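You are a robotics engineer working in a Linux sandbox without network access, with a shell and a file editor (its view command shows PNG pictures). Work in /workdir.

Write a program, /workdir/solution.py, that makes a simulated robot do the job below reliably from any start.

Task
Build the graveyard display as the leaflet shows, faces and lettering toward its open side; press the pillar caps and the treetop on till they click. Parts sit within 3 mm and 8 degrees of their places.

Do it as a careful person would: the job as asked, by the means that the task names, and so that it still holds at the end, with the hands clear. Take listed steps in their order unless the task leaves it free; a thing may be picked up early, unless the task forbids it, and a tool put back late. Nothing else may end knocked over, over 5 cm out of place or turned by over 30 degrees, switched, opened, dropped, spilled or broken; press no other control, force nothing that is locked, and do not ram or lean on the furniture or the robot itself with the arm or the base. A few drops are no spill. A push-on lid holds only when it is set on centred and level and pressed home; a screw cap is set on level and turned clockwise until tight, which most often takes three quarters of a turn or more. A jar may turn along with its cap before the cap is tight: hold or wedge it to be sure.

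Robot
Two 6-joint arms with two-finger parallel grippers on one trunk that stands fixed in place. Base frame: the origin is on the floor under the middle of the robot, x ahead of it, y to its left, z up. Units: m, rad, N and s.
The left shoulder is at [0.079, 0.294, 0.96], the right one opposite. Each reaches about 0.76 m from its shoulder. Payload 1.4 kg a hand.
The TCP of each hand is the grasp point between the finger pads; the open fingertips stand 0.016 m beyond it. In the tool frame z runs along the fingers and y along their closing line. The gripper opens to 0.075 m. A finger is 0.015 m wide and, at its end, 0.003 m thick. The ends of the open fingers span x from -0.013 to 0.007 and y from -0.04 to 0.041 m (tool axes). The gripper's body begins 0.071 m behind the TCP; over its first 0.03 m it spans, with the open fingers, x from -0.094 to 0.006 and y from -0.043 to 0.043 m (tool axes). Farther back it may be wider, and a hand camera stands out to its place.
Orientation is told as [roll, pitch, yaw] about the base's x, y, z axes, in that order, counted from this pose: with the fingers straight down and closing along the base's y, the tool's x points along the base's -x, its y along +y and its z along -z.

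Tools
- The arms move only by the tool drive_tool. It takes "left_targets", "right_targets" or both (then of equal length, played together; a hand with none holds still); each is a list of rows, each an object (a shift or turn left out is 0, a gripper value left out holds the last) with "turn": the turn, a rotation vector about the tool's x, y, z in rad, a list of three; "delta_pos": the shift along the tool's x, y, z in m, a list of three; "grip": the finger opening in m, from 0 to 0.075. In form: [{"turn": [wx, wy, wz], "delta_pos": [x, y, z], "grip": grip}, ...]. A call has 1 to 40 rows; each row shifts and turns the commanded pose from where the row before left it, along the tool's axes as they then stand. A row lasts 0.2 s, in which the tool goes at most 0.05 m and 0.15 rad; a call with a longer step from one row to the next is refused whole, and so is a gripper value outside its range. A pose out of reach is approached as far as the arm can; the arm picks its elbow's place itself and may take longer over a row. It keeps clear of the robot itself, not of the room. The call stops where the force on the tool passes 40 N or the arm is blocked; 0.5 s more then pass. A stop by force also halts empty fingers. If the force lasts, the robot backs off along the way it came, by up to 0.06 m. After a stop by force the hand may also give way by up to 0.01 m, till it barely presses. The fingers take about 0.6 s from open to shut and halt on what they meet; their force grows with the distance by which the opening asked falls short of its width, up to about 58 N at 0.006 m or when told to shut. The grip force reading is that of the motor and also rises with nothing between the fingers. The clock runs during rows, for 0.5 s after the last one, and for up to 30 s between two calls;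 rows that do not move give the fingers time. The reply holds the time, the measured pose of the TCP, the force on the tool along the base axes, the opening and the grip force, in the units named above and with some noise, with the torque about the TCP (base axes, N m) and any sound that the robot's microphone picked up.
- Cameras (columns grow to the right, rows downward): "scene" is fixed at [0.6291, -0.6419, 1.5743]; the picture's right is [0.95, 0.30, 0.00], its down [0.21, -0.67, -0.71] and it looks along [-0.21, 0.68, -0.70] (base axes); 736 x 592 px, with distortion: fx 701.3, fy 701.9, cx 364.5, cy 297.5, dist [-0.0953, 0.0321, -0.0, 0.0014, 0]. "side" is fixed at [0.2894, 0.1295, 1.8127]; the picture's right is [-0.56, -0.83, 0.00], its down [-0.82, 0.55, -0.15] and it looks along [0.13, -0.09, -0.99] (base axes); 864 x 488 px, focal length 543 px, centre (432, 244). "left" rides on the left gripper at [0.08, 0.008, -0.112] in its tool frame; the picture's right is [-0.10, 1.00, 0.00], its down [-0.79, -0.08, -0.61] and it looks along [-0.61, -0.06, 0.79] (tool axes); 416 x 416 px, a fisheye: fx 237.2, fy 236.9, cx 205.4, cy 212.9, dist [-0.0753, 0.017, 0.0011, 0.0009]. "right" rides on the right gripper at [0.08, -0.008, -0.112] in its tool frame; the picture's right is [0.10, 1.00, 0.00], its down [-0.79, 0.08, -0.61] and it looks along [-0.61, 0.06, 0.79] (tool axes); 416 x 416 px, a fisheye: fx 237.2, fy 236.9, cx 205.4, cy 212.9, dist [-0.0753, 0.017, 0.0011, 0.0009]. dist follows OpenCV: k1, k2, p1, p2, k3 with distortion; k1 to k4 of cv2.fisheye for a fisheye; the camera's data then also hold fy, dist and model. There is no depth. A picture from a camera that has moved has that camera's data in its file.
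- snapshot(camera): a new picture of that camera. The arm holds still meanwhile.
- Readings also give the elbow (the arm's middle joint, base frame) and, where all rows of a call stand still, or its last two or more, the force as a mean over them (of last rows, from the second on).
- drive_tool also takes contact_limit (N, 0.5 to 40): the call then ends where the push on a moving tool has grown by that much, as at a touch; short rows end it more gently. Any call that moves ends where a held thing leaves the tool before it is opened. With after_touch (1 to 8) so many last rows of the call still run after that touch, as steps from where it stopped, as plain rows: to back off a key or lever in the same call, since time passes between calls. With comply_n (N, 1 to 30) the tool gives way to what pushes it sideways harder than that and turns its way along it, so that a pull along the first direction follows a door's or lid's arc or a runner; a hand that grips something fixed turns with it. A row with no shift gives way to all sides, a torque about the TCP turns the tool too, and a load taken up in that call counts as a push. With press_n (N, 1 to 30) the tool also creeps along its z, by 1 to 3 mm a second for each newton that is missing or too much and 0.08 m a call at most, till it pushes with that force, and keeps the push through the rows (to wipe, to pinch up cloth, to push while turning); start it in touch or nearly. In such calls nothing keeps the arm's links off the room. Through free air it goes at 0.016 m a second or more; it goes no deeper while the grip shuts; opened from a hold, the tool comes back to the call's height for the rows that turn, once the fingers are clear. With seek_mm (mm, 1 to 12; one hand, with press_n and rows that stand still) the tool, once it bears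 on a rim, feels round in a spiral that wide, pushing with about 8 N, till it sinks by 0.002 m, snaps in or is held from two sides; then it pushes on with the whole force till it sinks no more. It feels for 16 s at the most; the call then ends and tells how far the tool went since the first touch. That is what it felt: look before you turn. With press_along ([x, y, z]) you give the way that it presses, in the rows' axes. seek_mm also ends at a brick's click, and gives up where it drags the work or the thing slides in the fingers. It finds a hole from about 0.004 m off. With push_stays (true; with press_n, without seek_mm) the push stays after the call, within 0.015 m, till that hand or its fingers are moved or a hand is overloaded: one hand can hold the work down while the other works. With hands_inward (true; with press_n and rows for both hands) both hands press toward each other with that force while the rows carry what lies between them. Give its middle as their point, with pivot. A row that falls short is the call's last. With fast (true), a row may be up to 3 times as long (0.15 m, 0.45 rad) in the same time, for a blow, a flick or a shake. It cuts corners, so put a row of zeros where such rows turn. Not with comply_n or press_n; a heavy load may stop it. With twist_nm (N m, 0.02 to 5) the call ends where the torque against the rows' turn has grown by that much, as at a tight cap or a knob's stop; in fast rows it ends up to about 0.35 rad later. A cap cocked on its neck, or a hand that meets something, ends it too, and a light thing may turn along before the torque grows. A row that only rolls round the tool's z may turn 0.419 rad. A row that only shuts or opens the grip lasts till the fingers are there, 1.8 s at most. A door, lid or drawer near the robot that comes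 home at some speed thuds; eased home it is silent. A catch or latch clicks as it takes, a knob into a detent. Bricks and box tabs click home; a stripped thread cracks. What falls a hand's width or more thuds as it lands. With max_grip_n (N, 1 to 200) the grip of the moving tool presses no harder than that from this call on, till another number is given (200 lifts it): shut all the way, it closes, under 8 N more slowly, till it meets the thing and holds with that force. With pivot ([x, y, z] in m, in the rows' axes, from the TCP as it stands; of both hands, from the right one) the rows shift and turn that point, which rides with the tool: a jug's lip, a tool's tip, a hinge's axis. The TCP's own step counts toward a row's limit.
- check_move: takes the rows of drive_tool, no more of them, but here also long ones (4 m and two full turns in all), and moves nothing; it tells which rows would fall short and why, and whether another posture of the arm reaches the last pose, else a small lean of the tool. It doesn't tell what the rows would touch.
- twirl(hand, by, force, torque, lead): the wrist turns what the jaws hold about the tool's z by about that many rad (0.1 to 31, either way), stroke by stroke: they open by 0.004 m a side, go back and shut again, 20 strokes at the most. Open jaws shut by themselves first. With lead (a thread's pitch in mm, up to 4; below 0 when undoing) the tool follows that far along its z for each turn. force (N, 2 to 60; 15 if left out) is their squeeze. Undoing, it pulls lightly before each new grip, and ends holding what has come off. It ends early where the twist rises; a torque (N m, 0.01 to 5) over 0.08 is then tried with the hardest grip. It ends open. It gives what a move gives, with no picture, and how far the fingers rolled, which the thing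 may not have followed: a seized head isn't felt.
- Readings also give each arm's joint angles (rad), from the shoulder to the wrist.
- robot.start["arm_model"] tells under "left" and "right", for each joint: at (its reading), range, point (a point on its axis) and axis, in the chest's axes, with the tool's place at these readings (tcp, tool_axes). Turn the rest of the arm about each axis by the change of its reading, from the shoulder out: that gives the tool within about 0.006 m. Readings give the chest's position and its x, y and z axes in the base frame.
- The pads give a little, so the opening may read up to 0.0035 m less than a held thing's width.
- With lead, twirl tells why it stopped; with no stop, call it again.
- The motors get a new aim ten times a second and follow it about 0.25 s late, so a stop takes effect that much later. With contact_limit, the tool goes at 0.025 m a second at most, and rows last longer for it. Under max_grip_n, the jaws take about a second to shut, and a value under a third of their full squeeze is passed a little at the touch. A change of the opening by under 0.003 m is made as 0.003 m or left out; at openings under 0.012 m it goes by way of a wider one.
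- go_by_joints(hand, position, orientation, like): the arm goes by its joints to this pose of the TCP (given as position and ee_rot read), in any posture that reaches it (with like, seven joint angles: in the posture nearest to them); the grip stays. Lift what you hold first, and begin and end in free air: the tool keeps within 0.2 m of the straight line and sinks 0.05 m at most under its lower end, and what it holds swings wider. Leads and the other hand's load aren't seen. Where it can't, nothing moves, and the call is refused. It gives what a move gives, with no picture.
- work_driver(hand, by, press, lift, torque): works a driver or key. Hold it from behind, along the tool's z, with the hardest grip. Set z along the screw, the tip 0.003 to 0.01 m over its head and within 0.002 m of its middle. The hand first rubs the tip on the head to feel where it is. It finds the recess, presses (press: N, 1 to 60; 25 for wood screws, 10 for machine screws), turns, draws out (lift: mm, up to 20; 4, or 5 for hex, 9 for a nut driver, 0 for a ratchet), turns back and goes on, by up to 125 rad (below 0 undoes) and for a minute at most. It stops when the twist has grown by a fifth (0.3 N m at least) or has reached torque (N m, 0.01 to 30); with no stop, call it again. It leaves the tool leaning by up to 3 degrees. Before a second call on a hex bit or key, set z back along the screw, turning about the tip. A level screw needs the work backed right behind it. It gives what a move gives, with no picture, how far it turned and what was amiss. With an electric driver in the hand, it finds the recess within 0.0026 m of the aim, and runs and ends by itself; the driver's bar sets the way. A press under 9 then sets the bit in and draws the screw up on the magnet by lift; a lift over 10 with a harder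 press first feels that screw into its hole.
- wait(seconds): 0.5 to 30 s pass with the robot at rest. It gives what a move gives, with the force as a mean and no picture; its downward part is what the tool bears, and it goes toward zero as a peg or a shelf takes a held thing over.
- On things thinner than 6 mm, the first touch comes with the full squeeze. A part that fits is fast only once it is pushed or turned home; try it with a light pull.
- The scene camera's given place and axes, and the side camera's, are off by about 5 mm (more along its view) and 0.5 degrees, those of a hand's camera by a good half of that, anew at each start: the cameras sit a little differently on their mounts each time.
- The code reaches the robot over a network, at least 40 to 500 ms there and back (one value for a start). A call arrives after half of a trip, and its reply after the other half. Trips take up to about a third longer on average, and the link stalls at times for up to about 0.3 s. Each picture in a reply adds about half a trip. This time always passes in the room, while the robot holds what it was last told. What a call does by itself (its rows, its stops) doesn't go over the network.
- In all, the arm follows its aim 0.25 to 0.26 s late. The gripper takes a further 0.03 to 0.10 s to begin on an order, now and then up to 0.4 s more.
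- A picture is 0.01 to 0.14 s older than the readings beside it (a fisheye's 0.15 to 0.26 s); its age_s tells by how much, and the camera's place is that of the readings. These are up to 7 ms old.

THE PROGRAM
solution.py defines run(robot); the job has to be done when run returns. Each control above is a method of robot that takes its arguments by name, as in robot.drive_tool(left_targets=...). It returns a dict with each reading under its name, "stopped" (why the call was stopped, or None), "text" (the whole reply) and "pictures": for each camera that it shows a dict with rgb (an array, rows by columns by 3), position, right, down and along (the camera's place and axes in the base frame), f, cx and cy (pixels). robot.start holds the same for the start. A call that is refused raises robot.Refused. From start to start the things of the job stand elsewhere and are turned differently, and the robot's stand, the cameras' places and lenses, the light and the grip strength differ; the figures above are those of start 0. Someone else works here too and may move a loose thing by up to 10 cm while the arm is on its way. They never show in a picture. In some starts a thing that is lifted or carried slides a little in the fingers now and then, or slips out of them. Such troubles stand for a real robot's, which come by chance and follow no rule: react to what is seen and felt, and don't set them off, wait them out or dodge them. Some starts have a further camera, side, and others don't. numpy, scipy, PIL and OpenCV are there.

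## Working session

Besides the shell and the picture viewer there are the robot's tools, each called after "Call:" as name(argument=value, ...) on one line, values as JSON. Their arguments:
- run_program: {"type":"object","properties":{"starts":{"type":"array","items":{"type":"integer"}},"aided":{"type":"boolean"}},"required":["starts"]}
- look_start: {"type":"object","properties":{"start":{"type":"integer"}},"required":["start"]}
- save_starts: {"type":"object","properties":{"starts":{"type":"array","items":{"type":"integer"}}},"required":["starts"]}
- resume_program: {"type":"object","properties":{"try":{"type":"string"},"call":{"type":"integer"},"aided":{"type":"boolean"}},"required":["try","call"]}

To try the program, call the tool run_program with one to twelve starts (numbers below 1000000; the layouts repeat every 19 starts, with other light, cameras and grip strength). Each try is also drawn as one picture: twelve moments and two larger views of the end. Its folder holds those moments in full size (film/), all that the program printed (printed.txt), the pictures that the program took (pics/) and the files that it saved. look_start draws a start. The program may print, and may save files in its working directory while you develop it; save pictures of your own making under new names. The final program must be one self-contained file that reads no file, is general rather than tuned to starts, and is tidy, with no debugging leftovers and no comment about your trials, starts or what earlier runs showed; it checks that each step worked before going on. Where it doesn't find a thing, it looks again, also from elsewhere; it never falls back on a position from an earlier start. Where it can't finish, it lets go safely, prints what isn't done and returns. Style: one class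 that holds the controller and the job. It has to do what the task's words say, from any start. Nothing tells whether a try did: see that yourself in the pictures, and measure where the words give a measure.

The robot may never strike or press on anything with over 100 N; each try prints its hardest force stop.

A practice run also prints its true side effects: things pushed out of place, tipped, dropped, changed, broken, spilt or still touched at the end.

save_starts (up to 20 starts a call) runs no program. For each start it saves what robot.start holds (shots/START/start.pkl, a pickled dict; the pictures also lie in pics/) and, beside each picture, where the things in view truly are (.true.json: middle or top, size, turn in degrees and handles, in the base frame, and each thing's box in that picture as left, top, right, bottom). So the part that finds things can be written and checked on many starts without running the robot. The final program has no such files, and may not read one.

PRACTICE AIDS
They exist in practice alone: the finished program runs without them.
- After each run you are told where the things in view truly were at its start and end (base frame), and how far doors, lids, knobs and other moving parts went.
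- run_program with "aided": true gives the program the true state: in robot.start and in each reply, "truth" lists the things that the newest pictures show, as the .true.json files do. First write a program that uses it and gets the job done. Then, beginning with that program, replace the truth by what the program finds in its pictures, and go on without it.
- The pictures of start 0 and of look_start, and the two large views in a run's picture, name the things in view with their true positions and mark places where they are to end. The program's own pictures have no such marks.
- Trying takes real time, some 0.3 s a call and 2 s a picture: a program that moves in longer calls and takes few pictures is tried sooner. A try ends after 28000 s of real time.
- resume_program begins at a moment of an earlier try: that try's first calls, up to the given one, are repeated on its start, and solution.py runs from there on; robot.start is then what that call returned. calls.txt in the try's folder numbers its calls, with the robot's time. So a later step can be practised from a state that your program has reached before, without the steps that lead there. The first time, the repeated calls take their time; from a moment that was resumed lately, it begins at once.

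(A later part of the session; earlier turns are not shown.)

```bash
cd /workdir && cat src/h_handle.py
```

```text
    # ------------------------------------------------------------ handling

    def travel(self, arm, tool, gap=None, rest=0):
        """Bring the tool to a pose by a clear route, setting the fingers on the way."""
        for _ in range(3):
            if arm.overstretched:
                self.mend_elbow(arm)
        goal = solve_arm(arm.side, inverse(arm.root.place) @ tool)[0]
        for strictness in (0.75, 0.6, 0.45, 0.3):
            postures = self.route(arm, goal, arm.gap if gap is None else gap, strictness)
            if postures is not None:
                break
        else:
            raise RuntimeError("no clear route")
        path, before = [], arm.angles
        for posture in postures[1:]:
            q = posture - arm.flaws[6:12]
            q = posture - flaw_table(arm.side, q, np.sign(q - before)) @ arm.flaws
            rows = int(np.max(np.abs(q - before) / [0.05, 0.06, 0.07, 0.1, 0.1, 0.1])) + 2
            path += [before + (q - before) * (0.5 - 0.5 * np.cos(np.pi * k / rows)) for k in range(1, rows + 1)]
            before = q
        arm.parked = False
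        self.follow(arm, path, rest, **({} if gap is None else {"grip": gap}))
        if norm(self.where(arm)[:3, 3] - tool[:3, 3]) > 0.025:
            raise RuntimeError("the arm did not get through")

    def mend_elbow(self, arm):
        """Bring back an elbow that has passed through the stretched arm: raise the arm, draw it straight and let the hand down."""
        rise = 2 * max(TABLE + 0.28 - self.where(arm)[2, 3], 0)
        self.follow(arm, np.linspace(arm.angles, arm.angles + [0, -rise, 0, rise, 0, 0], 10)[1:], free=False)
        for out, down in [(0.02, 0.02)] * 7 + [(0.003, 0.04)]:
            frames = arm_frames(arm.side, arm.angles)
            along = frames[3, :3, 3] - frames[1, :3, 3]
            shift = frames[6, :3, :3].T @ (out * along / norm(along) - down * Z)
            self.read(self.robot.drive_tool(**{arm.name + "_targets": [{"delta_pos": shift.tolist()}]}))
            self.note("mend", arm.angles * 1e3, arm.position * 1e3)
        self.rebase(arm, arm.angles, 12)

    def park(self, arm):
        if not arm.parked:
            self.travel(arm, pose((0.28, 0.45 * arm.side, 0.98), hand_turn(0, 15 * DEG)))
            arm.parked = True

    def retreat(self, arm):
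        """Draw the hand up out of whatever stands on the table."""
        if not arm.held and self.where(arm)[2, 3] < TABLE + 0.08:
            self.glide(arm, self.where(arm) @ pose(-Z * 0.025), 3)
        rise = TABLE + 0.11 + 0.03 * bool(arm.held) - self.where(arm)[2, 3]
        tools = np.array([shifted(self.where(arm), Z * share * rise) for share in (1, 0.75, 0.5, 0.25)])
        fitting = np.isfinite(self.strain(arm, tools)[1])
        if rise > 0.005 and fitting.any():
            self.glide(arm, tools[fitting.argmax()], 5)

    def check_room(self, arm, tool, gap, without):
        """Make sure that the arm can take this pose as things are known to stand now."""
        postures, strain = self.strain(arm, tool[None])
        if not np.isfinite(strain[0]) or self.room_for(arm, postures, gap, self.obstacles(without))[0] < -1.5 * MM:
            raise RuntimeError("there is no room for the hand")

    def widest(self, thing, move):
        """The widest useful opening with which the fingers get to a thing."""
        postures = self.strain(move.arm, self.stance(thing) @ move.grasp @ np.array([pose(-Z * back) for back in (0, 0.015, 0.03)]))[0]
        obstacles = self.obstacles([thing])
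        room = self.room_for(move.arm, postures, move.opening, obstacles).min()
        for extra in (10 * MM, 6 * MM, 3 * MM):
            if self.room_for(move.arm, postures, move.opening + extra, obstacles).min() > min(room - 0.2 * MM, (OPENING + extra) / 2):
                return min(move.opening + extra, WIDE)
        return move.opening

    def approach(self, arm, tool):
        """Bring the tool to a pose along its fingers, anew if it lands beside it. Tells whether it got there."""
        trim, back = np.zeros(3), -STAND_OFF * tool[:3, 2]
        for allowed in (2 * MM, 2.5 * MM, 3.2 * MM, 4.5 * MM):
            self.land(arm, shifted(tool, -trim), apply(tool, FINGERTIPS), back)
            error = (self.where(arm) - tool)[:3, 3]
            self.note("landed", difference(self.where(arm), tool), arm)
            if norm(error) < allowed:
                return True
            if norm(error) > 7 * MM:
                break
            trim += 0.4 * error
        self.glide(arm, shifted(tool, back), 4)
        return False

    def reach(self, thing, move):
        """Bring the fingers to a thing, after a last look at it."""
        arm, gap = move.arm, move.opening and self.widest(thing, move)
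        self.park(self.other(arm))
        self.travel(arm, self.stance(thing) @ move.grasp @ pose(-Z * STAND_OFF), gap or None, 3)
        if not gap:
            self.set_grip(arm, 0, max_grip_n=200)
            if arm.gap > 1.5 * MM:
                self.set_grip(arm, 30 * MM)
                raise RuntimeError("the fingers have shut on something")
        view = self.snapshot(arm)
        if thing is self.plinth or thing.parent is self.plinth:
            self.need_plinth(view)
        if thing is not self.plinth:
            self.loosen(thing, (0.5, 0.5, 0, 2 * (thing.parent is self.rack), 0, 1))
            self.find_again(view, thing, (6, 6, 2, 3, 3, 10))
        self.notice_gaps(view)
        tool = self.stance(thing) @ move.grasp
        self.check_room(arm, tool, gap, [thing, None if gap else self.seated.get("trunk")])
        if not self.approach(arm, tool):
            self.shake(thing)
            raise RuntimeError(f"the fingers do not get to the {thing.kind.name}")

    def shake(self, thing):
        """Allow that the fingers have pushed a thing aside or askew."""
        self.loosen(thing, (3, 3, 0, 0, 0, 3) if thing is self.plinth else (3, 3, 0.5, 5, 5, 6))
        thing.sized = False

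    def pinch(self, thing, move):
        arm = move.arm
        self.reach(thing, move)
        if thing.kind.name != "fence":
            self.set_grip(arm, 0, max_grip_n=12 if move.leaning else 200)
        elif move.leaning and abs(move.grasp[1, 2]) > np.sin(SLOT_LEAN):
            self.pinch_softly(arm, move.opening)
        else:
            if move.width > 10 * MM:
                self.glide(arm, self.where(arm) @ pose(Z * 3 * MM), 2, 1, free=False)
            self.set_grip(arm, 0, max_grip_n=200)
        self.note("grip", arm, move)
        excess = (12 if move.leaning and thing.kind.name != "trunk" else 4) * MM
        if arm.squeeze < 3 or not max(move.width - 4.5 * MM, 1.2 * MM) < arm.gap < move.width + excess:
            self.release(arm, move.opening)
            self.shake(thing)
            raise RuntimeError(f"the fingers did not get the {thing.kind.name}")

    def pinch_softly(self, arm, opening):
        """Shut the fingers on a slanting panel just so far that they will still hold it once it lies flat between them."""
        for _ in range(4):
            self.set_grip(arm, SOFT_PINCH, max_grip_n=200)
            self.note("soft", arm.gap * 1e3, arm.squeeze)
            if arm.squeeze < HARD_SQUEEZE:
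                return
            self.set_grip(arm, opening)
        self.set_grip(arm, 0)

    def take(self, thing, move):
        """Pinch a thing as the move says and lift it. A slanting pinch stays light until the thing is out of its slot."""
        arm = move.arm
        self.pinch(thing, move)
        start, across = self.where(arm), (self.stance(thing) @ move.held)[:3, 1]
        self.unseat(thing)
        self.attach(thing, arm)
        held = thing.place @ move.held
        middle = apply(held, move.spot)
        thing.place = shifted(turned_about(thing.place, middle, least_turn(held[:3, 1], Y)), -Y * middle[1])
        settled = thing.slot.start + np.array([1, 3, 5])
        self.covariance[settled] = self.covariance[:, settled] = 0
        arm.held, arm.pinch, thing.setbacks = thing, middle * [1, 0, 1], 0
        askew = 5 if move.leaning and thing.kind.name != "fence" else 0.7
        self.loosen(thing, (1.5, 0.25, 2.5, askew, 4, askew) if move.leaning else (0.3, 0.25, 0.3, 0.7, 1, 0.7), arm.pinch)
        if move.leaning:
            if thing.kind.name != "fence":
                self.glide(arm, shifted(start, Z * 16 * MM), 5, 1, free=False)
            self.draw_out(arm, start, across * (across @ start[:3, 2]) * (thing.kind.name == "fence"), move.width)
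        self.glide(arm, shifted(start, Z * move.lift), 5, 3)
        self.track_held(self.snapshot(arm))

    def draw_out(self, arm, start, slant, width):
        """Pull ever harder on a thing that a slanting pinch may jam in its slot, until it is free. Then hold it fast.

        Part way out, the pull is eased and the hand lets the thing lean into line with the fingers, so that it does not spring."""
        aim, force, level = start, 2.5, 0
        for _ in range(32):
            risen = (self.where(arm) - start)[2, 3]
            if risen > (13 if arm.gap < width + 0.5 * MM else 28) * MM or force > 12:
                break
            if risen > level + 4.5 * MM and arm.gap > width:
                aim, force, level = shifted(start, -0.035 * slant * (1 - 0.14 / max(norm(slant), 0.14))), 2, risen
            self.press(arm, self.readings_for(arm, shifted(aim, Z * risen)), force * (Z + 0.5 * slant * (force > 2)),
                       apply(self.where(arm), arm.pinch))
            self.note("pull", force, arm.gap * 1e3, arm.squeeze, difference(self.where(arm), start) / UNITS)
            force += 0.7
        self.send(arm, [arm.command] * 5, grip=0, max_grip_n=200)

    def release(self, arm, gap):
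        """Let go and draw the hand back along its fingers."""
        if arm.held:
            self.attach(arm.held, None)
            arm.held = None
        if gap:
            self.set_grip(arm, gap)
        self.glide(arm, self.where(arm) @ pose(-Z * STAND_OFF), 4, 3)

    def track_held(self, view):
        """Find how the held thing lies in the fingers now. A panel that is held by its faces stays in the plane of the pads."""
        arm, thing = view.arm, view.arm.held
        if arm.gap < 1.2 * MM:
            self.drop(arm)
        by_faces = thing.kind.name == "fence" and arm.gap < 10 * MM
        play = np.where(IN_PLANE | (not by_faces), 1, 0.15)
        self.loosen(thing, play * (0.15, 0.03, 0.15, 0.1, 0.3, 0.1), arm.pinch)
        if self.screened(view, thing):
            return
        if by_faces:
            self.find_swing(view)
        for slack in ((1, 0.1, 3, 0.5, 4, 0.5), (4, 0.5, 5, 3, 20, 3)):
            if self.track(view, thing, play * slack, arm.pinch):
                return
        if not self.screened(view, thing, 0.8):
            raise RuntimeError(f"the {thing.kind.name} is not held as it should be")

    def find_swing(self, view):
        """Find by how much a held panel has turned in the pinch. Seen edge-on, it shows too little for one fit to follow."""
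        arm, thing, angles, known = view.arm, view.arm.held, np.arange(-40, 41, 4), self.covariance.copy()
        self.loosen(thing, (1.5, 0.1, 1.5, 0.3, 3, 0.3), arm.pinch)
        firmness, self.covariance = np.linalg.inv(self.foresee(arm.camera, thing)[1]), known
        starts = [inverse(arm.camera.place) @ turned_about(thing.place, arm.pinch, Y * angle * DEG) for angle in angles]
        bodies = self.contest(view, thing, [(start, firmness) for start in starts], [1, 1, 0.5, 0, 0])
        misfits = np.array([body.misfit for body in bodies])
        best = np.argmin(misfits + np.where(angles, 30 + np.abs(angles), 0))
        self.note("swing", angles[np.argmin(misfits)], angles[best], float(misfits[angles == 0][0] - misfits.min()))
        if angles[best]:
            thing.place = nudged(thing.place, difference(arm.camera.place @ bodies[best].place, thing.place) * IN_PLANE)
            slide = 0.5 + 0.06 * abs(angles[best])
            self.loosen(thing, (slide, 0.03, slide, 0.1, 2, 0.1), arm.pinch)

    def put_down(self, thing, move):
        """Set the held thing on the table."""
        arm = move.arm
        goal = move.tool @ inverse(move.held)
        self.travel(arm, shifted(goal, Z * 0.03) @ inverse(thing.place), rest=3)
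        view = self.snapshot(arm)
        self.loosen(thing, (0.15, 0.03, 0.15, 0.1, 0.3, 0.1), arm.pinch)
        self.track(view, thing, (1, 0.1, 3, 0.5, 4, 0.5), arm.pinch)
        self.glide(arm, shifted(goal, -Z * 0.5 * MM) @ inverse(thing.place), 6, 1, free=False)
        self.release(arm, move.width + OPENING)
        thing.sized = lean_of(thing.place) < 8 * DEG and not thing.failures
        if lean_of(thing.place) < (thing.kind.rights + 8) * DEG:
            middle = apply(thing.place, thing.shape.middle)
            upright = turn(least_turn(thing.place[:3, 2], Z)) @ thing.place[:3, :3]
            self.reset(thing, None, resting(thing.shape, upright, *middle[:2]), (2, 2, 0.1, 0.1, 0.1, 3))
        else:
            self.loosen(thing, (1.5, 1.5, 1, 3, 3, 4))
        self.find_again(self.snapshot(arm), thing, (6, 6, 1, 5, 5, 10))

    def seat_pose(self, seat):
        """Where a seat truly is, given how the parts that carry it stand."""
        place = self.where(getattr(self, seat.base)) @ seat.place
        tops = [apply(self.where(self.seated[name]), (0, 0, 0.06)) for name in seat.on if name in self.seated]
        if tops and len(tops) == len(seat.on):
            place[:2, 3] = np.mean(tops, 0)[:2]
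        if len(tops) == 2:
            place[:3, :3] = rot_z(np.arctan2(*(tops[1] - tops[0])[1::-1]))
        return place

    def need_plinth(self, view):
        """Track the plinth in a view and tell whether it shows there. If it has been moved, all plans are void."""
        before = self.where(self.plinth)
        seen = self.watch_plinth(view)
        if self.plinth.lost or norm(self.where(self.plinth)[:3, 3] - before[:3, 3]) > 0.012:
            raise RuntimeError("the plinth is not where it was")
        return seen

    def sight_seat(self, arm, seat, first):
        """Look at the held thing and at what is to carry it. The first look must show the place; a later one may be too low."""
        view = self.snapshot(arm)
        seen = self.need_plinth(view) if seat.base == "plinth" else self.track(view, getattr(self, seat.base), np.zeros(6))
        self.track_held(view)
        for name in seat.on:
            self.loosen(self.seated[name], (0.1, 0.1, 0, 0.15, 0.15, 0.3))
            if self.track(view, self.seated[name], (0.3, 0.3, 0.3, 1, 1, 2)):
                seen = True
            else:
                self.doubtful |= self.in_plain_sight(view, self.seated[name])
        if not seen and seat.base == "plinth" and (first or self.overlooks_plinth(view)):
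            self.doubtful = True
            raise RuntimeError(f"the {seat.name}'s place is not in sight")

    def likely_gap(self, thing, seat, misses):
        """The shift from the seat that is most likely to fit, given the tool poses that did not."""
        base = getattr(self, seat.base)
        slope = both(self.where(base)[:3, :3]) @ self.relate(base, thing)[1]
        spread = (slope @ self.covariance @ slope.T)[:2, :2]
        grid = np.stack(np.meshgrid(*[np.arange(-24, 25) * 0.25 * MM] * 2), -1)
        belief = 0
        for share, wider in ((0.7, spread + np.eye(2) * (0.35 * MM) ** 2), (0.3, 6 * spread + np.eye(2) * (0.8 * MM) ** 2)):
            belief += share / np.sqrt(np.linalg.det(wider)) * np.exp(-0.5 * np.sum(grid @ np.linalg.inv(wider) * grid, -1))
        middle, ruled_out = self.seat_pose(seat)[:2, 3], (0.5 + 0.03 * len(misses)) * MM
        for miss in misses:
            tried = (self.where(base) @ miss @ thing.place)[:2, 3] - middle
            belief *= 1 - 0.6 * np.exp(-0.5 * np.sum((grid - tried) ** 2, -1) / ruled_out ** 2)
        return np.r_[grid.reshape(-1, 2)[blurred(belief, 2.5).argmax()], 0]

    def insert(self, thing, seat, move):
        """Lower the held thing into its seat. Where it meets the rim, lift it and try again."""
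        arm, base = move.arm, getattr(self, seat.base)
        spin = pose(rotation=self.seat_pose(seat)[:3, :3].T @ (move.tool @ inverse(move.held))[:3, :3])

        def tool(height, aside=np.zeros(3)):
            return shifted(self.seat_pose(seat) @ spin, aside + Z * height) @ inverse(thing.place)

        def offset():
            return self.where(thing)[:3, 3] - self.seat_pose(seat)[:3, 3]

        def lower(height, rows, rest=1):
            self.glide(arm, shifted(aim, Z * (height - offset()[2] + (self.where(arm) - aim)[2, 3])), rows, rest, free=False)

        def sink():
            """Go down by stages for as long as the thing follows and does not just slide or turn in the fingers."""
            while True:
                before = offset()[2]
                lower(max(before - 13 * MM, -4 * MM), 4, 2)
                if not 2 * MM < offset()[2] < before - 9 * MM:
                    self.track_held(self.snapshot(arm))
                    if not 2 * MM < offset()[2] < before - 5 * MM or lean_of(self.where(thing)) > 5 * DEG:
                        break
            self.note("down", offset(), aside, seat, arm)
            if seat.clicks and offset()[2] < -2 * MM:
                self.doubtful = True
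                raise RuntimeError(f"the {seat.name} has met nothing to carry it")
            return (offset()[2] < 6 * MM or seat.clicks) and norm(offset()[:2]) < 5 * MM and lean_of(self.where(thing)) < 12 * DEG

        rim = seat.depth
        sighting_height = TABLE + LOW_VIEW + 8 * MM - (tool(0) @ arm.camera.place)[2, 3]
        self.travel(arm, tool(max(rim + HOVER, sighting_height)), rest=3)
        self.sight_seat(arm, seat, True)
        self.check_room(arm, tool(0), move.width, [thing])
        trim, gain, misses = np.zeros(3), 0.8, []
        for attempt in range(18):
            looking = attempt % 6 == 0
            height = rim + (7 if looking else 0.5) * MM
            aside = self.likely_gap(thing, seat, misses)
            aim = tool(height, aside - trim)
            self.land(arm, aim, self.seat_pose(seat)[:3, 3] + Z * height, Z * 12 * MM, 3 if looking else 1)
            error = (offset() - aside - Z * height) * [1, 1, looking]
            self.note("hover", offset(), aside, seat, arm)
            trim, gain = trim + gain * error, max(0.3, gain / (1 + gain))
            if looking:
                self.sight_seat(arm, seat, False)
            elif norm(error) < 1.8 * MM:
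                misses.append(self.relate(base, arm)[0])
                lower(max(rim - 7 * MM, -2 * MM), 4)
                misses.append(self.relate(base, arm)[0])
                self.note("try", offset(), aside, seat, arm)
                if seat.kind.name == "cap":
                    thing.fast = offset()[2] < rim - 1.5 * MM and self.click(arm, thing.place[:3, 3], self.where(thing)[:3, 3])
                    if thing.fast:
                        return
                elif offset()[2] < rim - 3 * MM:
                    if sink():
                        return
                    lower(rim + 3 * MM, 3)
                    self.check_room(arm, tool(0), move.width, [thing])
                elif len(misses) <= 2:
                    touching = self.relate(base, thing)[0]
                    touching[2, 3] += rim - 0.7 * MM - offset()[2]
                    self.fuse([sighting(base, thing, touching, np.diag([0, 0, (0.7 * MM) ** -2, 0, 0, 0]))])
        self.glide(arm, tool(rim + HOVER), 3)
        self.balks.append((seat.name, tool(0)[:3, :3]))
        thing.setbacks, self.doubtful = thing.setbacks + 1, self.doubtful or bool(seat.on)
        raise RuntimeError(f"the {thing.kind.name} does not go in")

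    def click(self, arm, tip, over, hardest=34):
        """Press down ever harder with a point of the tool, keeping it over a point, for as long as something resists.

        Tells whether something clicked."""
        start = shifted(self.where(arm), (over - apply(self.where(arm), tip)) * [1, 1, 0])
        point, trim, heard = apply(start, tip), np.zeros(3), self.clicks
        for force in range(6, hardest + 1, 4):
            drift = apply(self.where(arm), tip) - point
            if norm(drift) > (8 + 0.2 * force) * MM:
                break
            trim -= 0.6 * drift * [1, 1, 0]
            reply = self.press(arm, self.readings_for(arm, shifted(start, trim + drift * Z)), -Z * force, point)
            self.note("press", force, (apply(self.where(arm), tip) - point) / MM, arm.force, reply["stopped"], self.clicks - heard)
            if self.clicks > heard or reply["stopped"]:
                break
        self.ease(arm)
        return self.clicks > heard

    def ease(self, arm):
        """Take back a push. The robot may have done so unasked, which a short first step shows."""
        resting_angles = arm.angles
        self.send(arm, [arm.command + 0.06 * (resting_angles - arm.command)])
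        self.press(arm, resting_angles, np.zeros(3), np.zeros(3))

    def place(self, thing, seat, move):
        """Put the held thing into a seat, let go and see how it stands."""
        arm, base = move.arm, getattr(self, seat.base)
        self.insert(thing, seat, move)
        self.release(arm, move.width + OPENING)
        loose = seat.clicks and not thing.fast
        place = inverse(self.where(base)) @ pose(self.seat_pose(seat)[:3, 3] + Z * 3 * MM * loose, rot_z(yaw_of(thing.place)))
        self.reset(thing, base, place, (0.7, 0.7, 2, 2, 2, 3) if loose else (0.3, 0.3, 0.3, 1, 1, 2))
        view = self.snapshot(arm)
        self.watch_plinth(view)
        expected, known = thing.place, self.covariance.copy()
        if not (self.track(view, thing, (3, 3, 5, 6, 6, 6)) and self.sits(thing, seat)):
            thing.place, self.covariance, self.doubtful = expected, known, True
        self.note("placed", thing, seat, not self.doubtful)
        if seat.base == "plinth":
            self.seated[seat.name] = thing

    def sits(self, thing, seat):
        """Whether a part is in its seat; one that is yet to be pressed on may still stand higher."""
        place, goal = self.where(thing), self.seat_pose(seat)
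        step = (place[:3, 3] - goal[:3, 3]) / MM
        spin = wrap(yaw_of(place) - yaw_of(goal), 2 * np.pi / thing.kind.turns)
        if seat.clicks:
            return thing.fast or norm(step[:2]) < 3 and step[2] < 7
        return (thing.faced and norm(step[:2]) < 2.8 and -7 < step[2] < (1.8 if seat.on else 2.5) and lean_of(place) < 7 * DEG
                and (thing.kind.turns == ROUND or abs(spin) < (5 if thing.kind.name in ("doll", "ghost") else 10) * DEG))

    def carry(self, things, goals=None, seat=None):
        """Make the next move toward bringing one of the things to a goal pose, or out of the way."""
        self.busy = things[0]
        move = self.plan(things, goals, seat)
        if not move and self.busy.failures and self.busy.parent not in self.arms:
            move = self.make_room(things, goals, seat)
        if not move and self.busy.parent in self.arms:
            move = self.any_way_down(self.busy)
        if not move:
            for thing in things:
                lying = lean_of(thing.place) > 45 * DEG
                hopeless = thing.failures > (1 if lying else 5) and not self.plan([thing])
                if thing.parent is None and (hopeless or lying and thing.kind.name == "fence"):
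                    return self.rake(thing)
            raise RuntimeError(f"no way to move the {self.busy.kind.name}")
        thing = self.busy = move.thing
        self.note("plan", thing, seat.name if seat else "aside " + thing.kind.name, move)
        self.park(self.other(move.arm))
        if not move.arm.held:
            self.take(thing, move)
            slip = difference(inverse(thing.place), move.held)
            if norm(slip[:3]) > 6 * MM or norm(slip[3:]) > 8 * DEG:
                return
        if move.seat:
            self.place(thing, move.seat, move)
        else:
            self.put_down(thing, move)

    def rake(self, thing):
        """Slide a part that the fingers cannot pinch where it is, and look for it anew."""
        self.busy, move = thing, self.raking(thing)
        if not move:
            raise RuntimeError(f"the {thing.kind.name} is out of reach")
        self.note("rake", move.arm.name, move.cost, move.shift * 1e3, apply(move.grasp, FINGERTIPS) * 1e3)
        self.reach(thing, move)
        arm, start = move.arm, shifted(self.where(thing) @ move.grasp, -Z * 8 * MM)
        self.glide(arm, start, 3, 1, free=False)
        self.note("raked", difference(self.where(arm), start) / UNITS, arm.force)
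        self.glide(arm, shifted(start, move.shift), 10, 1, free=False)
        self.note("raked", difference(self.where(arm), start) / UNITS, arm.force)
        thing.place = shifted(thing.place, move.shift)
        self.glide(arm, shifted(self.where(arm), Z * 20 * MM - 0.1 * move.shift), 3)
        self.lose(thing)
        self.retreat(arm)

    def press_treetop(self, seat):
        """Press the treetop on with the shut fingers in its fork, holding the trunk upright."""
        tree = self.busy = self.seated[seat.name]
        options, obstacles = [], self.obstacles([tree, self.seated["trunk"]])
        for arm in self.arms:
            tools = self.where(tree) @ FORK_PRESSES
            postures, strain = self.strain(arm, np.array([tools, tools @ pose(-Z * STAND_OFF)]))
            costs = strain.max(0) + np.where(self.room_for(arm, postures[0], 0, obstacles) > 2 * MM, 0, np.inf)
            costs += 0.4 * (np.arange(len(tools)) > 1) + self.chance.exponential(0.3 * tree.failures, len(tools))
            options += [Record(arm=arm, grasp=grasp, opening=0, cost=cost) for grasp, cost in zip(FORK_PRESSES, costs)]
        move = min(options, key=lambda move: move.cost)
        if not np.isfinite(move.cost):
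            raise RuntimeError("the treetop is out of reach")
        self.note("fork", move.arm.name, move.cost)
        self.reach(tree, move)
        home = pose((self.where(self.plinth) @ seat.place)[:3, 3], rot_z(yaw_of(self.where(tree))))
        tree.fast |= self.click(move.arm, FINGERTIPS, apply(home, FORK), 10 if tree.fast else 34)
        self.release(move.arm, 0)
        self.reset(tree, self.plinth, inverse(self.where(self.plinth)) @ home, (1.5, 1.5, 0.5 if tree.fast else 2.5, 2, 2, 3))
        view = self.snapshot(move.arm)
        self.watch_plinth(view)
        if not self.track(view, tree, (6, 6, 2, 6, 6, 8)) and not tree.fast:
            self.lose(tree)
        self.note("placed", tree, seat, tree.fast)
        if not self.done(seat):
            self.doubtful = True
            raise RuntimeError("the treetop is not on yet")
```

```bash
cd /workdir && sed -n 1,260p src/e_core.py
```

```text
# ---------------------------------------------------------------- the controller and the job

class Builder:
    """Builds the graveyard display. One filter estimates the arms' flaws and the places of all things."""

    def __init__(self, robot):
        self.robot = robot
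        self.covariance = np.zeros((0, 0))
        self.frames = []
        self.seated = {}
        self.reserved = []
        self.mirages = []
        self.balks = []
        self.clicks = self.drags = 0
        self.busy = None
        self.surveyed = self.doubtful = False
        self.audited = set()
        self.chance = np.random.default_rng(0)
        self.arms = [self.add_arm("left", 1), self.add_arm("right", -1)]
        self.things = [self.add_thing(KINDS[name]) for name in ("rack", "stand", "leaflet", "plinth")]
        self.rack, self.stand, self.leaflet, self.plinth = self.things
        self.parts = [self.add_thing(seat.kind) for seat in SEATS]
        self.things += self.parts
        self.read(robot.start)

    # ------------------------------------------------------------ estimation

    def add_state(self, covariance):
        first = len(self.covariance)
        self.covariance = block_diag(self.covariance, covariance)
        return slice(first, len(self.covariance))

    def add_frame(self, parent, place, spreads):
        frame = Record(slot=self.add_state(np.diag(np.square(spreads))), parent=parent, place=place)
        self.frames.append(frame)
        return frame

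    def add_arm(self, name, side):
        start = self.robot.start
        angles = np.array(start[name + "_joint angles"])[JOINT_READINGS]
        arm = Record(slot=self.add_state(np.diag(FLAW_SPREADS ** 2)), name=name, side=side, flaws=FLAW_MEANS.copy(),
                     angles=angles, way=np.zeros(6), bias=np.zeros(3), held=None, pinch=None, parked=False,
                     lags=LAG_MEANS.copy(), doubt=np.diag(np.r_[np.zeros(6), LAG_SPREADS] ** 2), surprise=0,
                     lens=make_lens(start["pictures"][name]), table=None)
        self.rebase(arm, angles, 3)
        arm.root = self.add_frame(None, nudged(arm_root(side), np.array([0, 0, 0, 0, -0.011, 0])),
                                  [1 * MM, 1 * MM, 3 * MM, 0.007, 0.007, 0.001])
        arm.camera = self.add_frame(arm, CAMERA_MOUNTS[side], [3.5 * MM, 3.5 * MM, 4.5 * MM, 0.005, 0.005, 0.005])
        return arm

    def add_thing(self, kind):
        thing = self.add_frame(None, np.eye(4), np.zeros(6))
        thing.kind, thing.shape, thing.lost = kind, kind.shape, True
        thing.sized = thing.faced = thing.fast = False
        thing.failures, thing.setbacks, thing.searches, thing.signs = 0, 0, 0, np.zeros(len(FACE_SPINS))
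        return thing

    def locate(self, frame):
        """The pose of a frame (of an arm: its tool) in the room, and how it depends on the filter's state."""
        if frame is None:
            return np.eye(4), np.zeros((6, len(self.covariance)))
        if hasattr(frame, "angles"):
            table = flaw_table(frame.side, frame.angles, frame.way)
            joints = arm_frames(frame.side, frame.angles + table @ frame.flaws)
            parent, local, own = frame.root, joints[6], arm_jacobian(frame.side, joints) @ table
        else:
            parent, local, own = frame.parent, frame.place, np.eye(6)
        base, jacobian = self.locate(parent)
        place = base @ local
        jacobian = lever(place[:3, 3] - base[:3, 3]) @ jacobian
        jacobian[:, frame.slot] = both(base[:3, :3]) @ own
        return place, jacobian

    def where(self, frame):
        return self.locate(frame)[0]

    def relate(self, origin, frame):
        """Like locate, but as seen from another frame."""
        base, base_jacobian = self.locate(origin)
        place, jacobian = self.locate(frame)
        return (inverse(base) @ place,
                both(base[:3, :3].T) @ (jacobian - lever(place[:3, 3] - base[:3, 3]) @ base_jacobian))

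    def attach(self, thing, parent):
        thing.place, jacobian = self.relate(parent, thing)
        thing.parent = parent
        self.covariance[thing.slot] = jacobian @ self.covariance
        self.covariance[:, thing.slot] = self.covariance @ jacobian.T

    def loosen(self, thing, spreads, about=None):
        """Allow that a thing has moved by so much (mm and degrees), turning about a point in its parent's frame."""
        back = lever(np.zeros(3) if about is None else thing.place[:3, 3] - about)
        spreads = np.multiply(spreads, UNITS) * (RACK_PLAY if thing.parent is self.rack else 1)
        self.covariance[thing.slot, thing.slot] += back @ np.diag(spreads ** 2) @ back.T

    def reset(self, thing, parent, place, spreads, about=None):
        thing.parent, thing.place, thing.lost = parent, place, False
        self.covariance[thing.slot] = self.covariance[:, thing.slot] = 0
        self.loosen(thing, spreads, about)

    def fuse(self, sightings):
        """Take in sightings: each gives evidence on the pose of a frame as seen from its origin."""
        information = block_diag(*[s.information for s in sightings])
        total = np.zeros(len(self.covariance))
        for _ in range(3):
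            relations = [self.relate(s.origin, s.frame) for s in sightings]
            jacobian = np.vstack([r[1] for r in relations])
            pull = np.concatenate([s.pull + s.information @ difference(s.place, r[0])
                                   for s, r in zip(sightings, relations)])
            shared = self.covariance @ jacobian.T
            gain = shared @ np.linalg.inv(np.eye(len(pull)) + information @ jacobian @ shared)
            step = gain @ (pull + information @ jacobian @ total) - total
            total += step
            for arm in self.arms:
                arm.flaws += step[arm.slot]
            for frame in self.frames:
                frame.place = nudged(frame.place, step[frame.slot])
            if np.abs(step).max() < 0.003:
                break
        self.covariance -= gain @ information @ shared.T
        self.covariance = (self.covariance + self.covariance.T) / 2

    # ------------------------------------------------------------ readings and motion

    def read(self, reply):
        self.clicks += "snap" in reply.get("text", "")
        for arm in self.arms:
            name = arm.name + "_"
            angles = np.array(reply[name + "joint angles"])[JOINT_READINGS]
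            arm.position = np.array(reply[name + "position"]) - arm_root(arm.side)[:3, 3]
            frames = arm_frames(arm.side, angles)
            slope = arm_jacobian(arm.side, frames)[:3]
            angles = angles + slope.T @ np.linalg.solve(slope @ slope.T + 0.01 * np.eye(3),
                                                        arm.position - arm.bias - frames[6, :3, 3])
            change = angles - arm.angles
            if np.abs(change).max() > 0.003 or norm(slope @ change) > 0.4 * MM:
                arm.way = np.clip(arm.way + change / JOINT_PLAY * (np.abs(change) > 0.001), -1, 1)
                arm.angles = angles
                self.wander(arm, np.exp(-norm(change) / 0.6))
            arm.overstretched = angles[2] < ELBOW_BEND + 0.01
            arm.gap = reply[name + "finger_gap"]
            arm.squeeze = reply[name + "grip_force"]
            arm.force = np.array(reply.get(name + "mean force") or reply[name + "ft_force"])

    def wander(self, arm, kept):
        own = slice(arm.slot.start, arm.slot.start + 6)
        arm.flaws[:6] *= kept
        self.covariance[own] *= kept
        self.covariance[:, own] *= kept
        self.covariance[own, own] += np.diag((1 - kept * kept) * FLAW_SPREADS[:6] ** 2)

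    def readings_for(self, arm, tool):
        """The joint readings at which the tool truly has this pose, coming from where it is."""
        q = solve_arm(arm.side, inverse(arm.root.place) @ tool)[0]
        way = np.clip(arm.way + (q - self.posture(arm)) / 0.002, -1, 1)
        return q - flaw_table(arm.side, q - arm.flaws[6:12], way) @ arm.flaws

    @staticmethod
    def rebase(arm, command, doubt):
        """Take it that the robot holds this command, give or take so many times its usual noise."""
        arm.command, arm.aim = command, arm_frames(arm.side, command)[6]
        back = lever(-arm.aim[:3, 3])
        arm.doubt[:6] = arm.doubt[:, :6] = 0
        arm.doubt[:6, :6] = doubt ** 2 * back @ AIM_NOISE @ back.T

    def send(self, arm, commands, grip=None, **options):
        """Drive through commanded joint angles, one row each, setting the fingers halfway. Rows count to four decimals only.

        After a stop, or if the tool rests far from its aim without pushing, the robot has taken the measured pose for its aim."""
        rows, aim = [], arm.aim
        for q in commands:
            step = inverse(aim) @ arm_frames(arm.side, q)[6]
            shift, spin = step[:3, 3].round(4), turn_vector(step[:3, :3]).round(4)
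            rows.append({"delta_pos": shift.tolist(), "turn": spin.tolist()})
            aim = aim @ pose(shift, turn(spin))
        if grip is not None:
            rows[len(rows) // 2]["grip"] = float(grip)
        reply = self.robot.drive_tool(**{arm.name + "_targets": rows}, **options)
        arm.command, arm.aim = commands[-1], aim
        self.read(reply)
        self.note("reply", reply)
        reply["cut short"] = bool(reply["stopped"]) or "out of reach" in reply["text"]
        adrift = norm(aim[:3, 3] - arm.position) > 0.025 + 0.008 * norm(arm.force)
        if adrift and not reply["cut short"]:
            self.note("trouble", RuntimeError("adrift %s %s" % (aim[:3, 3] - arm.position, arm.force)))
        if reply["cut short"] or adrift:
            self.rebase(arm, arm.angles + arm.way * JOINT_LAG * (not reply["stopped"]), 12)
        if arm.held and "left the tool" in reply["text"]:
            self.read(self.robot.wait(seconds=1))
            if arm.gap < 1.2 * MM:
                self.drop(arm)
        return reply

    def drop(self, arm):
        thing, arm.held = arm.held, None
        self.attach(thing, None)
        self.lose(thing)
        raise RuntimeError(f"the {thing.kind.name} has slipped out of the fingers")

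    def follow(self, arm, path, rest=0, free=True, **options):
        """Move along joint readings, one row each, leading each joint by its friction."""
        commands, way, reached = [], np.zeros(6), [arm.angles]
        for i, q in enumerate(path):
            ahead = path[min(i + 2, len(path) - 1)] - reached[-1]
            way = np.where(np.abs(ahead) > 0.0015, np.sign(ahead), way)
            reached.append(np.where(way * (q - reached[-1]) > 0, q, reached[-1]))
            commands.append(q + lag_table(arm.side, q, way) @ arm.lags)
        commands = self.paced(arm, commands) + commands[-1:] * rest
        for first in range(0, len(commands), 40):
            if self.send(arm, commands[first:first + 40], **options)["cut short"]:
                return
        if free and len(path) + rest > 3:
            self.learn_lags(arm, way, way * (reached[-1] - reached[-8:][0]) > 0.004)

    def learn_lags(self, arm, way, sliding):
        """From where a free move ends, correct the joints' lags and the pose that the robot is taken to aim at."""
        frames = arm_frames(arm.side, arm.angles)
        slope, table = arm_jacobian(arm.side, frames), lag_table(arm.side, arm.angles, way)
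        effect = np.hstack([-lever(frames[6, :3, 3]), slope @ table])
        error = difference(arm.aim, frames[6]) - slope @ table @ arm.lags
        noise = slope @ np.diag((np.where(sliding, 0.15, 0.7) * JOINT_LAG + 0.001) ** 2) @ slope.T + AIM_NOISE
        surprise = error @ np.linalg.solve(effect @ arm.doubt @ effect.T + noise, error)
        if min(surprise, arm.surprise) > 20:
            self.rebase(arm, arm.command, 12)
        spread = effect @ arm.doubt @ effect.T + noise
        gain = arm.doubt @ effect.T @ np.linalg.inv(spread) * min(1.0, 12 / (error @ np.linalg.solve(spread, error)))
        step = gain @ error
        self.note("lag", error, surprise, arm)
        arm.aim, arm.lags = pose(step[:3], turn(step[3:6])) @ arm.aim, arm.lags + step[6:]
        arm.command, arm.surprise = solve_arm(arm.side, arm.aim)[0], surprise
        arm.doubt -= gain @ effect @ arm.doubt
        arm.doubt[:6, :6] += 0.002 * AIM_NOISE

    @staticmethod
    def paced(arm, commands):
        """The commands, with others put in where a step is too long for a row."""
        out = [arm.command]
        for q in commands:
            start = out[-1]
            for count in range(1, 99):
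                between = np.linspace(start, q, count + 1)
                poses = [arm_frames(arm.side, b)[6] for b in between]
                steps = np.array([difference(a, b) for a, b in zip(poses, poses[1:])])
                if np.linalg.norm(steps[:, :3], axis=1).max() < 0.045 and np.linalg.norm(steps[:, 3:], axis=1).max() < 0.14:
                    break
            out += list(between[1:])
        return out[1:]

    def glide(self, arm, tool, rows=4, rest=0, **options):
        """Move the tool to a pose in a straight line, easing in."""
        start = self.where(arm)
        step = difference(tool, start)
        shares = np.sin(np.linspace(0, np.pi / 2, rows + 1)[1:])
        self.follow(arm, [self.readings_for(arm, nudged(start, k * step)) for k in shares], rest, **options)

    def land(self, arm, tool, point, lift, rest=1):
        """Come down on a pose from a little off it, turning about a point on the way.

        Every joint then moves enough, to the very end, for its friction to act alike each time."""
        goal = solve_arm(arm.side, inverse(arm.root.place) @ tool)[0]
```

```bash
cd /workdir && sed -n 1,250p src/g_plan.py
```

```text
    # ------------------------------------------------------------ planning

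    def obstacles(self, without=()):
        """All that an arm must keep clear of, but for the table's top and the other arm.

        The more often the task in hand has failed, the closer the hand may come; it may even brush the kit's own parts."""
        leeway = min(self.busy.failures if self.busy else 0, 5) * 0.5 * MM
        out, margin = [make_obstacle(BEAM, np.eye(4), 0.01 - 4 * leeway)], max(5 * MM - 6 * leeway, -2 * leeway)
        if not self.rack.lost:
            out.append(make_obstacle(FURNITURE, self.where(self.rack), max(margin, 0)))
        return out + [make_obstacle(thing.kind.bulk, self.where(thing), margin if thing is self.leaflet else -leeway)
                      for thing in self.things if thing not in without and not thing.lost]

    def other(self, arm):
        return self.arms[arm is self.arms[0]]

    def arm_obstacle(self, arm, posture, gap, margin):
        middles, radii = self.arm_balls(arm, posture[None], gap, False)
        corners = middles[:, 0].T[:, None] + radii[:, None, None] * np.vstack([np.eye(3), -np.eye(3)])
        return make_obstacle(model([solid(corners.reshape(-1, 3) / MM, "hand")]), np.eye(4), margin)

    @staticmethod
    def posture(arm):
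        return arm.angles + flaw_table(arm.side, arm.angles, arm.way) @ arm.flaws

    @staticmethod
    def arm_balls(arm, postures, gap, fine, load=None):
        frames = arm.root.place @ arm_frames(arm.side, postures)
        groups = LINK_BALLS + [(6, hand_balls([arm.side], gap, fine))]
        if load is not None:
            groups.append((6, np.c_[load, np.zeros(len(load))]))
        return (np.concatenate([carried(frames[:, link], balls) for link, balls in groups], 2),
                np.concatenate([balls[:, 3] for _, balls in groups]).astype(np.float32))

    def room_for(self, arm, postures, gap, obstacles, fine=True, load=None, horizon=0.012):
        """The room that the arm has in each posture. The fingertips may come closer to the table than to things."""
        middles, radii = self.arm_balls(arm, postures, gap, fine, load)
        heights = middles[2] - radii - TABLE
        over_table = np.where((radii > 0) | (not fine), heights, np.minimum(3 * heights + MM, heights + 6 * MM)).min(1)
        from_root = (np.hypot(*(middles[:2, :, 13:] - arm.root.place[:2, 3, None, None])) - radii[13:] - 0.085).min(1)
        return np.min([over_table, from_root, clearance(middles, radii + WRIST_SWAY * fine * (radii > 0.03), obstacles, horizon)], 0)

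    @staticmethod
    def strain(arm, tools):
        """Postures for tool poses, and a cost that grows without bound toward the ends of the arm's range."""
        postures, spare = solve_arm(arm.side, inverse(arm.root.place) @ tools)
        margin = np.minimum(postures - JOINT_LOW - np.maximum(arm.flaws[6:12], 0),
                            JOINT_HIGH - postures + np.minimum(arm.flaws[6:12], 0)).min(-1)
        with np.errstate(divide="ignore"):
            slack = np.maximum(spare - 0.3 * MM, 0)
            return postures, 0.05 / np.maximum(margin - 0.03, 0) + 0.08 / np.sqrt(slack) + (7 * MM / (slack + MM)) ** 2

    def exposure(self, arm, postures):
        """By how much an arm's load, if it has one, is nearer to the table's edges in each posture than it should be."""
        if not arm.held:
            return np.zeros(len(postures))
        tools = inverse(self.where(self.rack)) @ arm.root.place @ arm_frames(arm.side, postures)[:, 6]
        return np.maximum(SAFE_CORNER - tools[:, :2, 3], 0).max(1)

    def stance(self, thing):
        """The pose by which a thing is taken: a panel that leans in the rack counts as upright under its top."""
        place = self.where(thing)
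        return turned_about(place, apply(place, Z * 0.039), least_turn(place[:3, 2], Z)) if thing.parent is self.rack else place

    def grasps_for(self, thing):
        grasps, arm = grasp_table(thing.kind), thing.parent
        return with_hold(grasps, inverse(thing.place), arm.gap + MM, arm.pinch) if arm in self.arms else grasps

    def odd_grasps(self, thing):
        """The usual pinches, and more that are made up from random attitudes in which the hand gets to the thing."""
        place, chance, count, kind, usual = self.stance(thing), self.chance, 20000, thing.kind, grasp_table(thing.kind)
        families = [([tool] * 2, width, spot) for tool, width, spot in zip(usual.tools[:, 0], usual.widths, usual.spots)]
        obstacles, tools = self.obstacles([thing]), np.tile(np.eye(4), (count, 1, 1))
        pinches = list(product(kind.pinches, pad_spots(kind)[::2]))
        for arm, level in product(self.arms, (False, True)):
            outward = place[:3, 3] - arm.root.place[:3, 3]
            if level:
                angles = chance.normal((0, -1.28, 0), (0.2, 0.08, 0.15), (count, 3))
            else:
                angles = np.c_[chance.normal(size=count) * chance.choice([0.3, 1.3], count), -chance.uniform(-0.3, 1.5, count),
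                               chance.uniform(-2, 2, count) * chance.choice([0.3, 1], count)]
            angles[:, 0] += np.arctan2(outward[1], outward[0])
            tools[:, :3, :3] = place[:3, :3].T @ Rotation.from_euler("ZYZ", angles).as_matrix() @ DOWNWARD
            for (middle, yaw, width), spot in product(kind.tips, [PAD_EDGE]) if level else pinches:
                middle, gaps = np.multiply(middle, MM), np.full(count, width * MM + OPENING)
                tools[:, :3, 3] = middle - tools[:, :3, :3] @ spot
                lines = settled_lines(kind, yaw, tools[:, :3, 1])
                postures, strain = self.strain(arm, place @ tools)
                kept = np.flatnonzero((np.sum(lines * tools[:, :3, 1], 1) > np.cos((14 if kind.rights >= 20 or level else 38) * DEG))
                                      & ((tools[:, 2, 0] < -0.85) | (not level)) & (strain < 30)
                                      & (lowest_of_hand(place @ tools, gaps) > TABLE))[:700]
                if len(kept):
                    for k in kept[self.room_for(arm, postures[kept], gaps[0], obstacles, False) > MM][:400 // len(kind.pinches)]:
                        settled = turned_about(tools[k], middle, least_turn(tools[k, :3, 1], lines[k]))
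                        families.append(([settled, tools[k].copy()], width * MM, spot))
        return make_grasps(kind, families)

    def make_station(self, grasps, place, care=1.0, extra=0.0, source=False, seat=None):
        """A pose at which a thing is taken up or put down, with hopeful costs of all grasps of both arms there."""
        tools = place @ grasps.tools
        slant = np.abs((place @ grasps.held)[..., 2, 1]) * ~(source & (grasps.widths[:, None] < 5 * MM))
        hopeful = (slant < (0.3 if seat and not source else 0.65)) & (tools[..., 2, 2] < -0.15) & (source | ~grasps.leaning)
        tools = tools[hopeful]
        shared = ((grasps.costs + extra + 12 * slant)[hopeful] + care * 2.5 * (1 + tools[:, 2, 2])
                  + np.where(lowest_of_hand(tools, grasps.openings[hopeful]) < TABLE, np.inf, 0))
        if seat and not source:
            shared += 5 * (tools[:, 2] @ CAMERA_MOUNTS[1][:, 3] + seat.depth + 0.007 < TABLE + LOW_VIEW)
            for attitude in [attitude for name, attitude in self.balks if name == seat.name]:
                shared += 2 * (np.sum(tools[:, :3, :3] * attitude, (1, 2)) > 1 + 2 * np.cos(20 * DEG))
        if seat and seat.name == "treetop" and not source:
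            shared += 5 * (np.linalg.norm(tools[:, :2] @ CAMERA_MOUNTS[1][:, 3] - place[:2, 3], axis=1) < 0.025)
        if seat and seat.kind.name == "cap" and not source:
            overhang = np.linalg.norm(tools[:, :2] @ (-0.044, 0, -0.24, 1) - place[:2, 3], axis=1)
            shared += np.where(overhang < 0.08, (overhang / 0.06) ** 4, np.inf)
        costs = np.full((2,) + hopeful.shape, np.inf, np.float32)
        for row, arm in zip(costs, self.arms):
            row[hopeful] = shared + care * self.strain(arm, tools)[1]
        return Record(place=place, costs=costs, checked=np.isinf(costs), best=costs.min(2), settles=None, seat=seat,
                      rise=max(STAND_OFF, seat.depth + HOVER) if seat else STAND_OFF)

    def source_station(self, thing, grasps):
        """The station at which a thing is now. After failures chance has a say in the grasp."""
        seat = next((seat for seat in SEATS if seat.kind is thing.kind and self.occupant(seat) is thing), None)
        whims = self.chance.exponential(0.6 * thing.failures, (len(grasps.costs), 1))
        station = self.make_station(grasps, self.stance(thing), 0.5, whims, True, seat)
        for index, arm in enumerate(self.arms):
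            if arm.held is thing:
                station.costs[:], station.checked[:] = np.inf, True
                station.costs[index, 0, 0] = 0
                station.best = station.costs.min(2)
        return station

    def check_station(self, station, grasps, index, beyond, obstacles):
        """Replace the most promising hopeful costs of one arm at a station by true ones."""
        arm = self.arms[index]
        promise = np.where(station.checked[index], np.inf, station.costs[index] + beyond[:, None]).ravel()
        chosen = np.argsort(promise)[:40]
        families, variants = np.unravel_index(chosen[np.isfinite(promise[chosen])], grasps.costs.shape)
        for opening in np.unique(grasps.openings[families, variants]):
            at = tuple(k[grasps.openings[families, variants] == opening] for k in (families, variants))
            ways = approaches(station.place @ grasps.tools[at], station.rise)
            postures, strain = self.strain(arm, ways)
            room = self.room_for(arm, postures.reshape(-1, 6), opening, obstacles).reshape(len(ways), -1).min(0)
            with np.errstate(divide="ignore"):
                station.costs[index][at] += 3 * MM / np.maximum(room - 0.7 * MM, 0) - 0.26 + 0.2 * (strain.max(0) - strain[0])
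            station.checked[index][at] = True
        station.best = station.costs.min(2)

    def free_spots(self, thing, obstacles):
        """Roomy spots on the table: one near each arm and one between them."""
        grid = np.stack(np.meshgrid(np.arange(SAFE_CORNER[0], 0.48, 0.01), np.arange(SAFE_CORNER[1], 0.05, 0.01), [0.008]), -1)
        points = apply(self.where(self.rack), grid.reshape(-1, 3))
        radius = thing.shape.radius
        room = clearance(points.T[..., None], np.zeros(1), obstacles + self.reserved, max(0.07, radius + 0.03)) - radius
        spots = []
        for wish in ((0.42, 0.2), (0.42, -0.2), (0.38, 0.0)) + self.chance.normal(0, 0.025 * min(thing.failures, 4), (3, 2)):
            score = np.where(room > 0.008, room - 0.2 * np.linalg.norm(points[:, :2] - wish, axis=1), -np.inf)
            for spot in spots:
                score[np.linalg.norm(points[:, :2] - spot, axis=1) < 0.05] = -np.inf
            if np.isfinite(score.max()):
                spots.append(points[score.argmax(), :2])
        return spots

    def fence_stopovers(self, thing, grasps, obstacles):
        """Free slots of the rack and, for a fence that lies, the table and ledges where the fingers get at both its faces."""
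        places = [(self.seat_pose(slot), slot) for slot in SLOTS if slot.kind is thing.kind and not self.occupant(slot)]
        if lean_of(self.where(thing)) > 20 * DEG:
            lying = [self.where(holder) @ ledge for holder in (self.rack, self.stand) for ledge in ledges(holder.shape)]
            lying += [resting(thing.shape, rot_z(yaw * DEG) @ rot_x(90 * DEG), x, y)
                      for x, y in self.free_spots(thing, obstacles) for yaw in range(0, 360, 45)]
            room = clearance(carried(pose(Z * 5 * MM) @ lying, thing.kind.points), np.zeros(len(thing.kind.points)), obstacles)
            places += [(place, None) for place, free in zip(lying, room > 2 * MM) if free]
        stations = [self.make_station(grasps, place, 1.0 if slot else 0.5, seat=slot) for place, slot in places]
        for station in stations:
            station.settles = self.make_station(grasps, station.place, 0.5, source=True, seat=station.seat)
        return stations

    def stopovers(self, thing, grasps, obstacles):
        """Stations where the thing can be set down and taken anew."""
        kind, stations = thing.kind, []
        if kind.name == "fence":
            return self.fence_stopovers(thing, grasps, obstacles)
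        now, held, yaws = self.where(thing)[2, :3], thing.parent in self.arms, np.arange(0, 360, 30) * DEG
        sides = kind.rests[1:] if held or now[2] < -0.5 else [now] if now[2] < 0.9 else []
        axes = thinned(np.array([np.cross(side, Z) / norm(side[:2]) for side in sides if norm(side[:2]) > 0.3]).reshape(-1, 3), 0.1)
        for x, y in self.free_spots(thing, obstacles):
            def station(rotation, extra):
                return self.make_station(grasps, resting(thing.shape, rotation, x, y), 0.5, extra)

            stations += [station(rot_z(yaw) @ turn(least_turn(side, Z)), 0.5) for side in sides for yaw in yaws]
            uprights = [station(rot_z(yaw), 3.0 * (kind.name == "cross")) for yaw in yaws[yaws < 2 * np.pi / kind.turns]]
            stations += uprights
            for (k, yaw), axis, share in product(enumerate(yaws), axes, (0.5, 1)) if now[2] < 0.5 and kind.rights else ():
                stations.append(station(rot_z(yaw) @ turn(axis * share * kind.rights * DEG), 2 * share ** 2))
                stations[-1].settles = uprights[k % len(uprights)]
        return stations

    def plan(self, things, goals=None, seat=None, ignored=()):
        """The first move of the cheapest way to bring one of the things to a goal pose or else to any free spot."""
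        moves = []
        for indirect, odd, enough in ((False, False, 7), (True, False, 14), (True, True, 0)):
            for thing in things:
                if odd and thing.parent in self.arms:
                    continue
                grasps = self.odd_grasps(thing) if odd else self.grasps_for(thing)
                stops = self.stopovers(thing, grasps, self.obstacles([thing])) if indirect or goals is None else []
                ends = stops if goals is None else [self.make_station(grasps, goal, seat=seat) for goal in goals]
                move = ends and self.cheapest(grasps, self.source_station(thing, grasps), stops * indirect, ends,
                                              self.obstacles([thing, *ignored]))
                if move:
                    move.thing = thing
                    moves.append(move)
            if min((move.cost for move in moves), default=np.inf) < enough + 7 * (goals is None):
                break
        return min(moves, key=lambda move: move.cost + 6 * self.may_spring(move), default=None)

    def may_spring(self, move):
        """Whether a move pulls a fence out of the rack at such a slant that it may spring against one behind it."""
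        thing = move.thing
        return thing.parent is self.rack and abs(move.grasp[1, 2]) > np.sin(SLOT_LEAN) and any(
            other.parent is self.rack and not other.lost and other.place[1, 3] > thing.place[1, 3] + 0.02 for other in self.parts)

    def make_room(self, things, goals, seat):
        """A move that takes a loose part out of the way of the hand that is to fetch one of the things."""
        ends = np.array([self.where(things[0])] + ([self.seat_pose(seat)] if seat else []))[:, :3, 3]
        loose = [thing for thing in self.parts if not thing.lost and thing not in [*things, *self.seated.values()]]
        loose.sort(key=lambda thing: np.linalg.norm(ends - self.where(thing)[:3, 3], axis=1).min())
        for count in (1, 2, 4, 8):
            move = self.plan(things, goals, seat, loose[:count])
            if move:
                postures = self.strain(move.arm, approaches(np.array([self.stance(move.thing) @ move.grasp, move.tool]), move.lift))[0]
                blockers = [thing for thing in loose[:count] if self.room_for(move.arm, postures.reshape(-1, 6), move.opening, [
                    make_obstacle(thing.kind.bulk, self.where(thing))]).min() < 2 * MM]
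                self.reserved += [self.arm_obstacle(move.arm, posture, move.opening, 0.01) for posture in postures[0]]
                return self.plan(blockers) if blockers else move
        return None

    def any_way_down(self, thing):
        """A move that lays a held thing on the table in whatever attitude leaves it least far to fall."""
        arm, obstacles, count, moves = thing.parent, self.obstacles([thing]), 6000, []
        tools, gaps = np.tile(np.eye(4), (count, 1, 1)), np.full(count, arm.gap + OPENING)
        tools[:, :3, :3] = Rotation.random(count, random_state=self.chance).as_matrix()
        places = tools @ thing.place
        lowest = np.minimum((places[:, 2, :3] @ thing.shape.corners.T).min(1) + places[:, 2, 3], lowest_of_hand(tools, gaps) - 2 * MM)
        middles = places[:, :3] @ np.r_[thing.shape.middle, 1]
        for x, y in self.free_spots(thing, obstacles):
            tools[:, :3, 3] = np.c_[x - middles[:, 0], y - middles[:, 1], TABLE - lowest]
            postures, strain = self.strain(arm, approaches(tools, STAND_OFF))
            costs = strain.max(0) + 200 * (middles[:, 2] - lowest) + 2 * tools[:, 2, 2]
            for k in np.argsort(costs)[:30]:
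```

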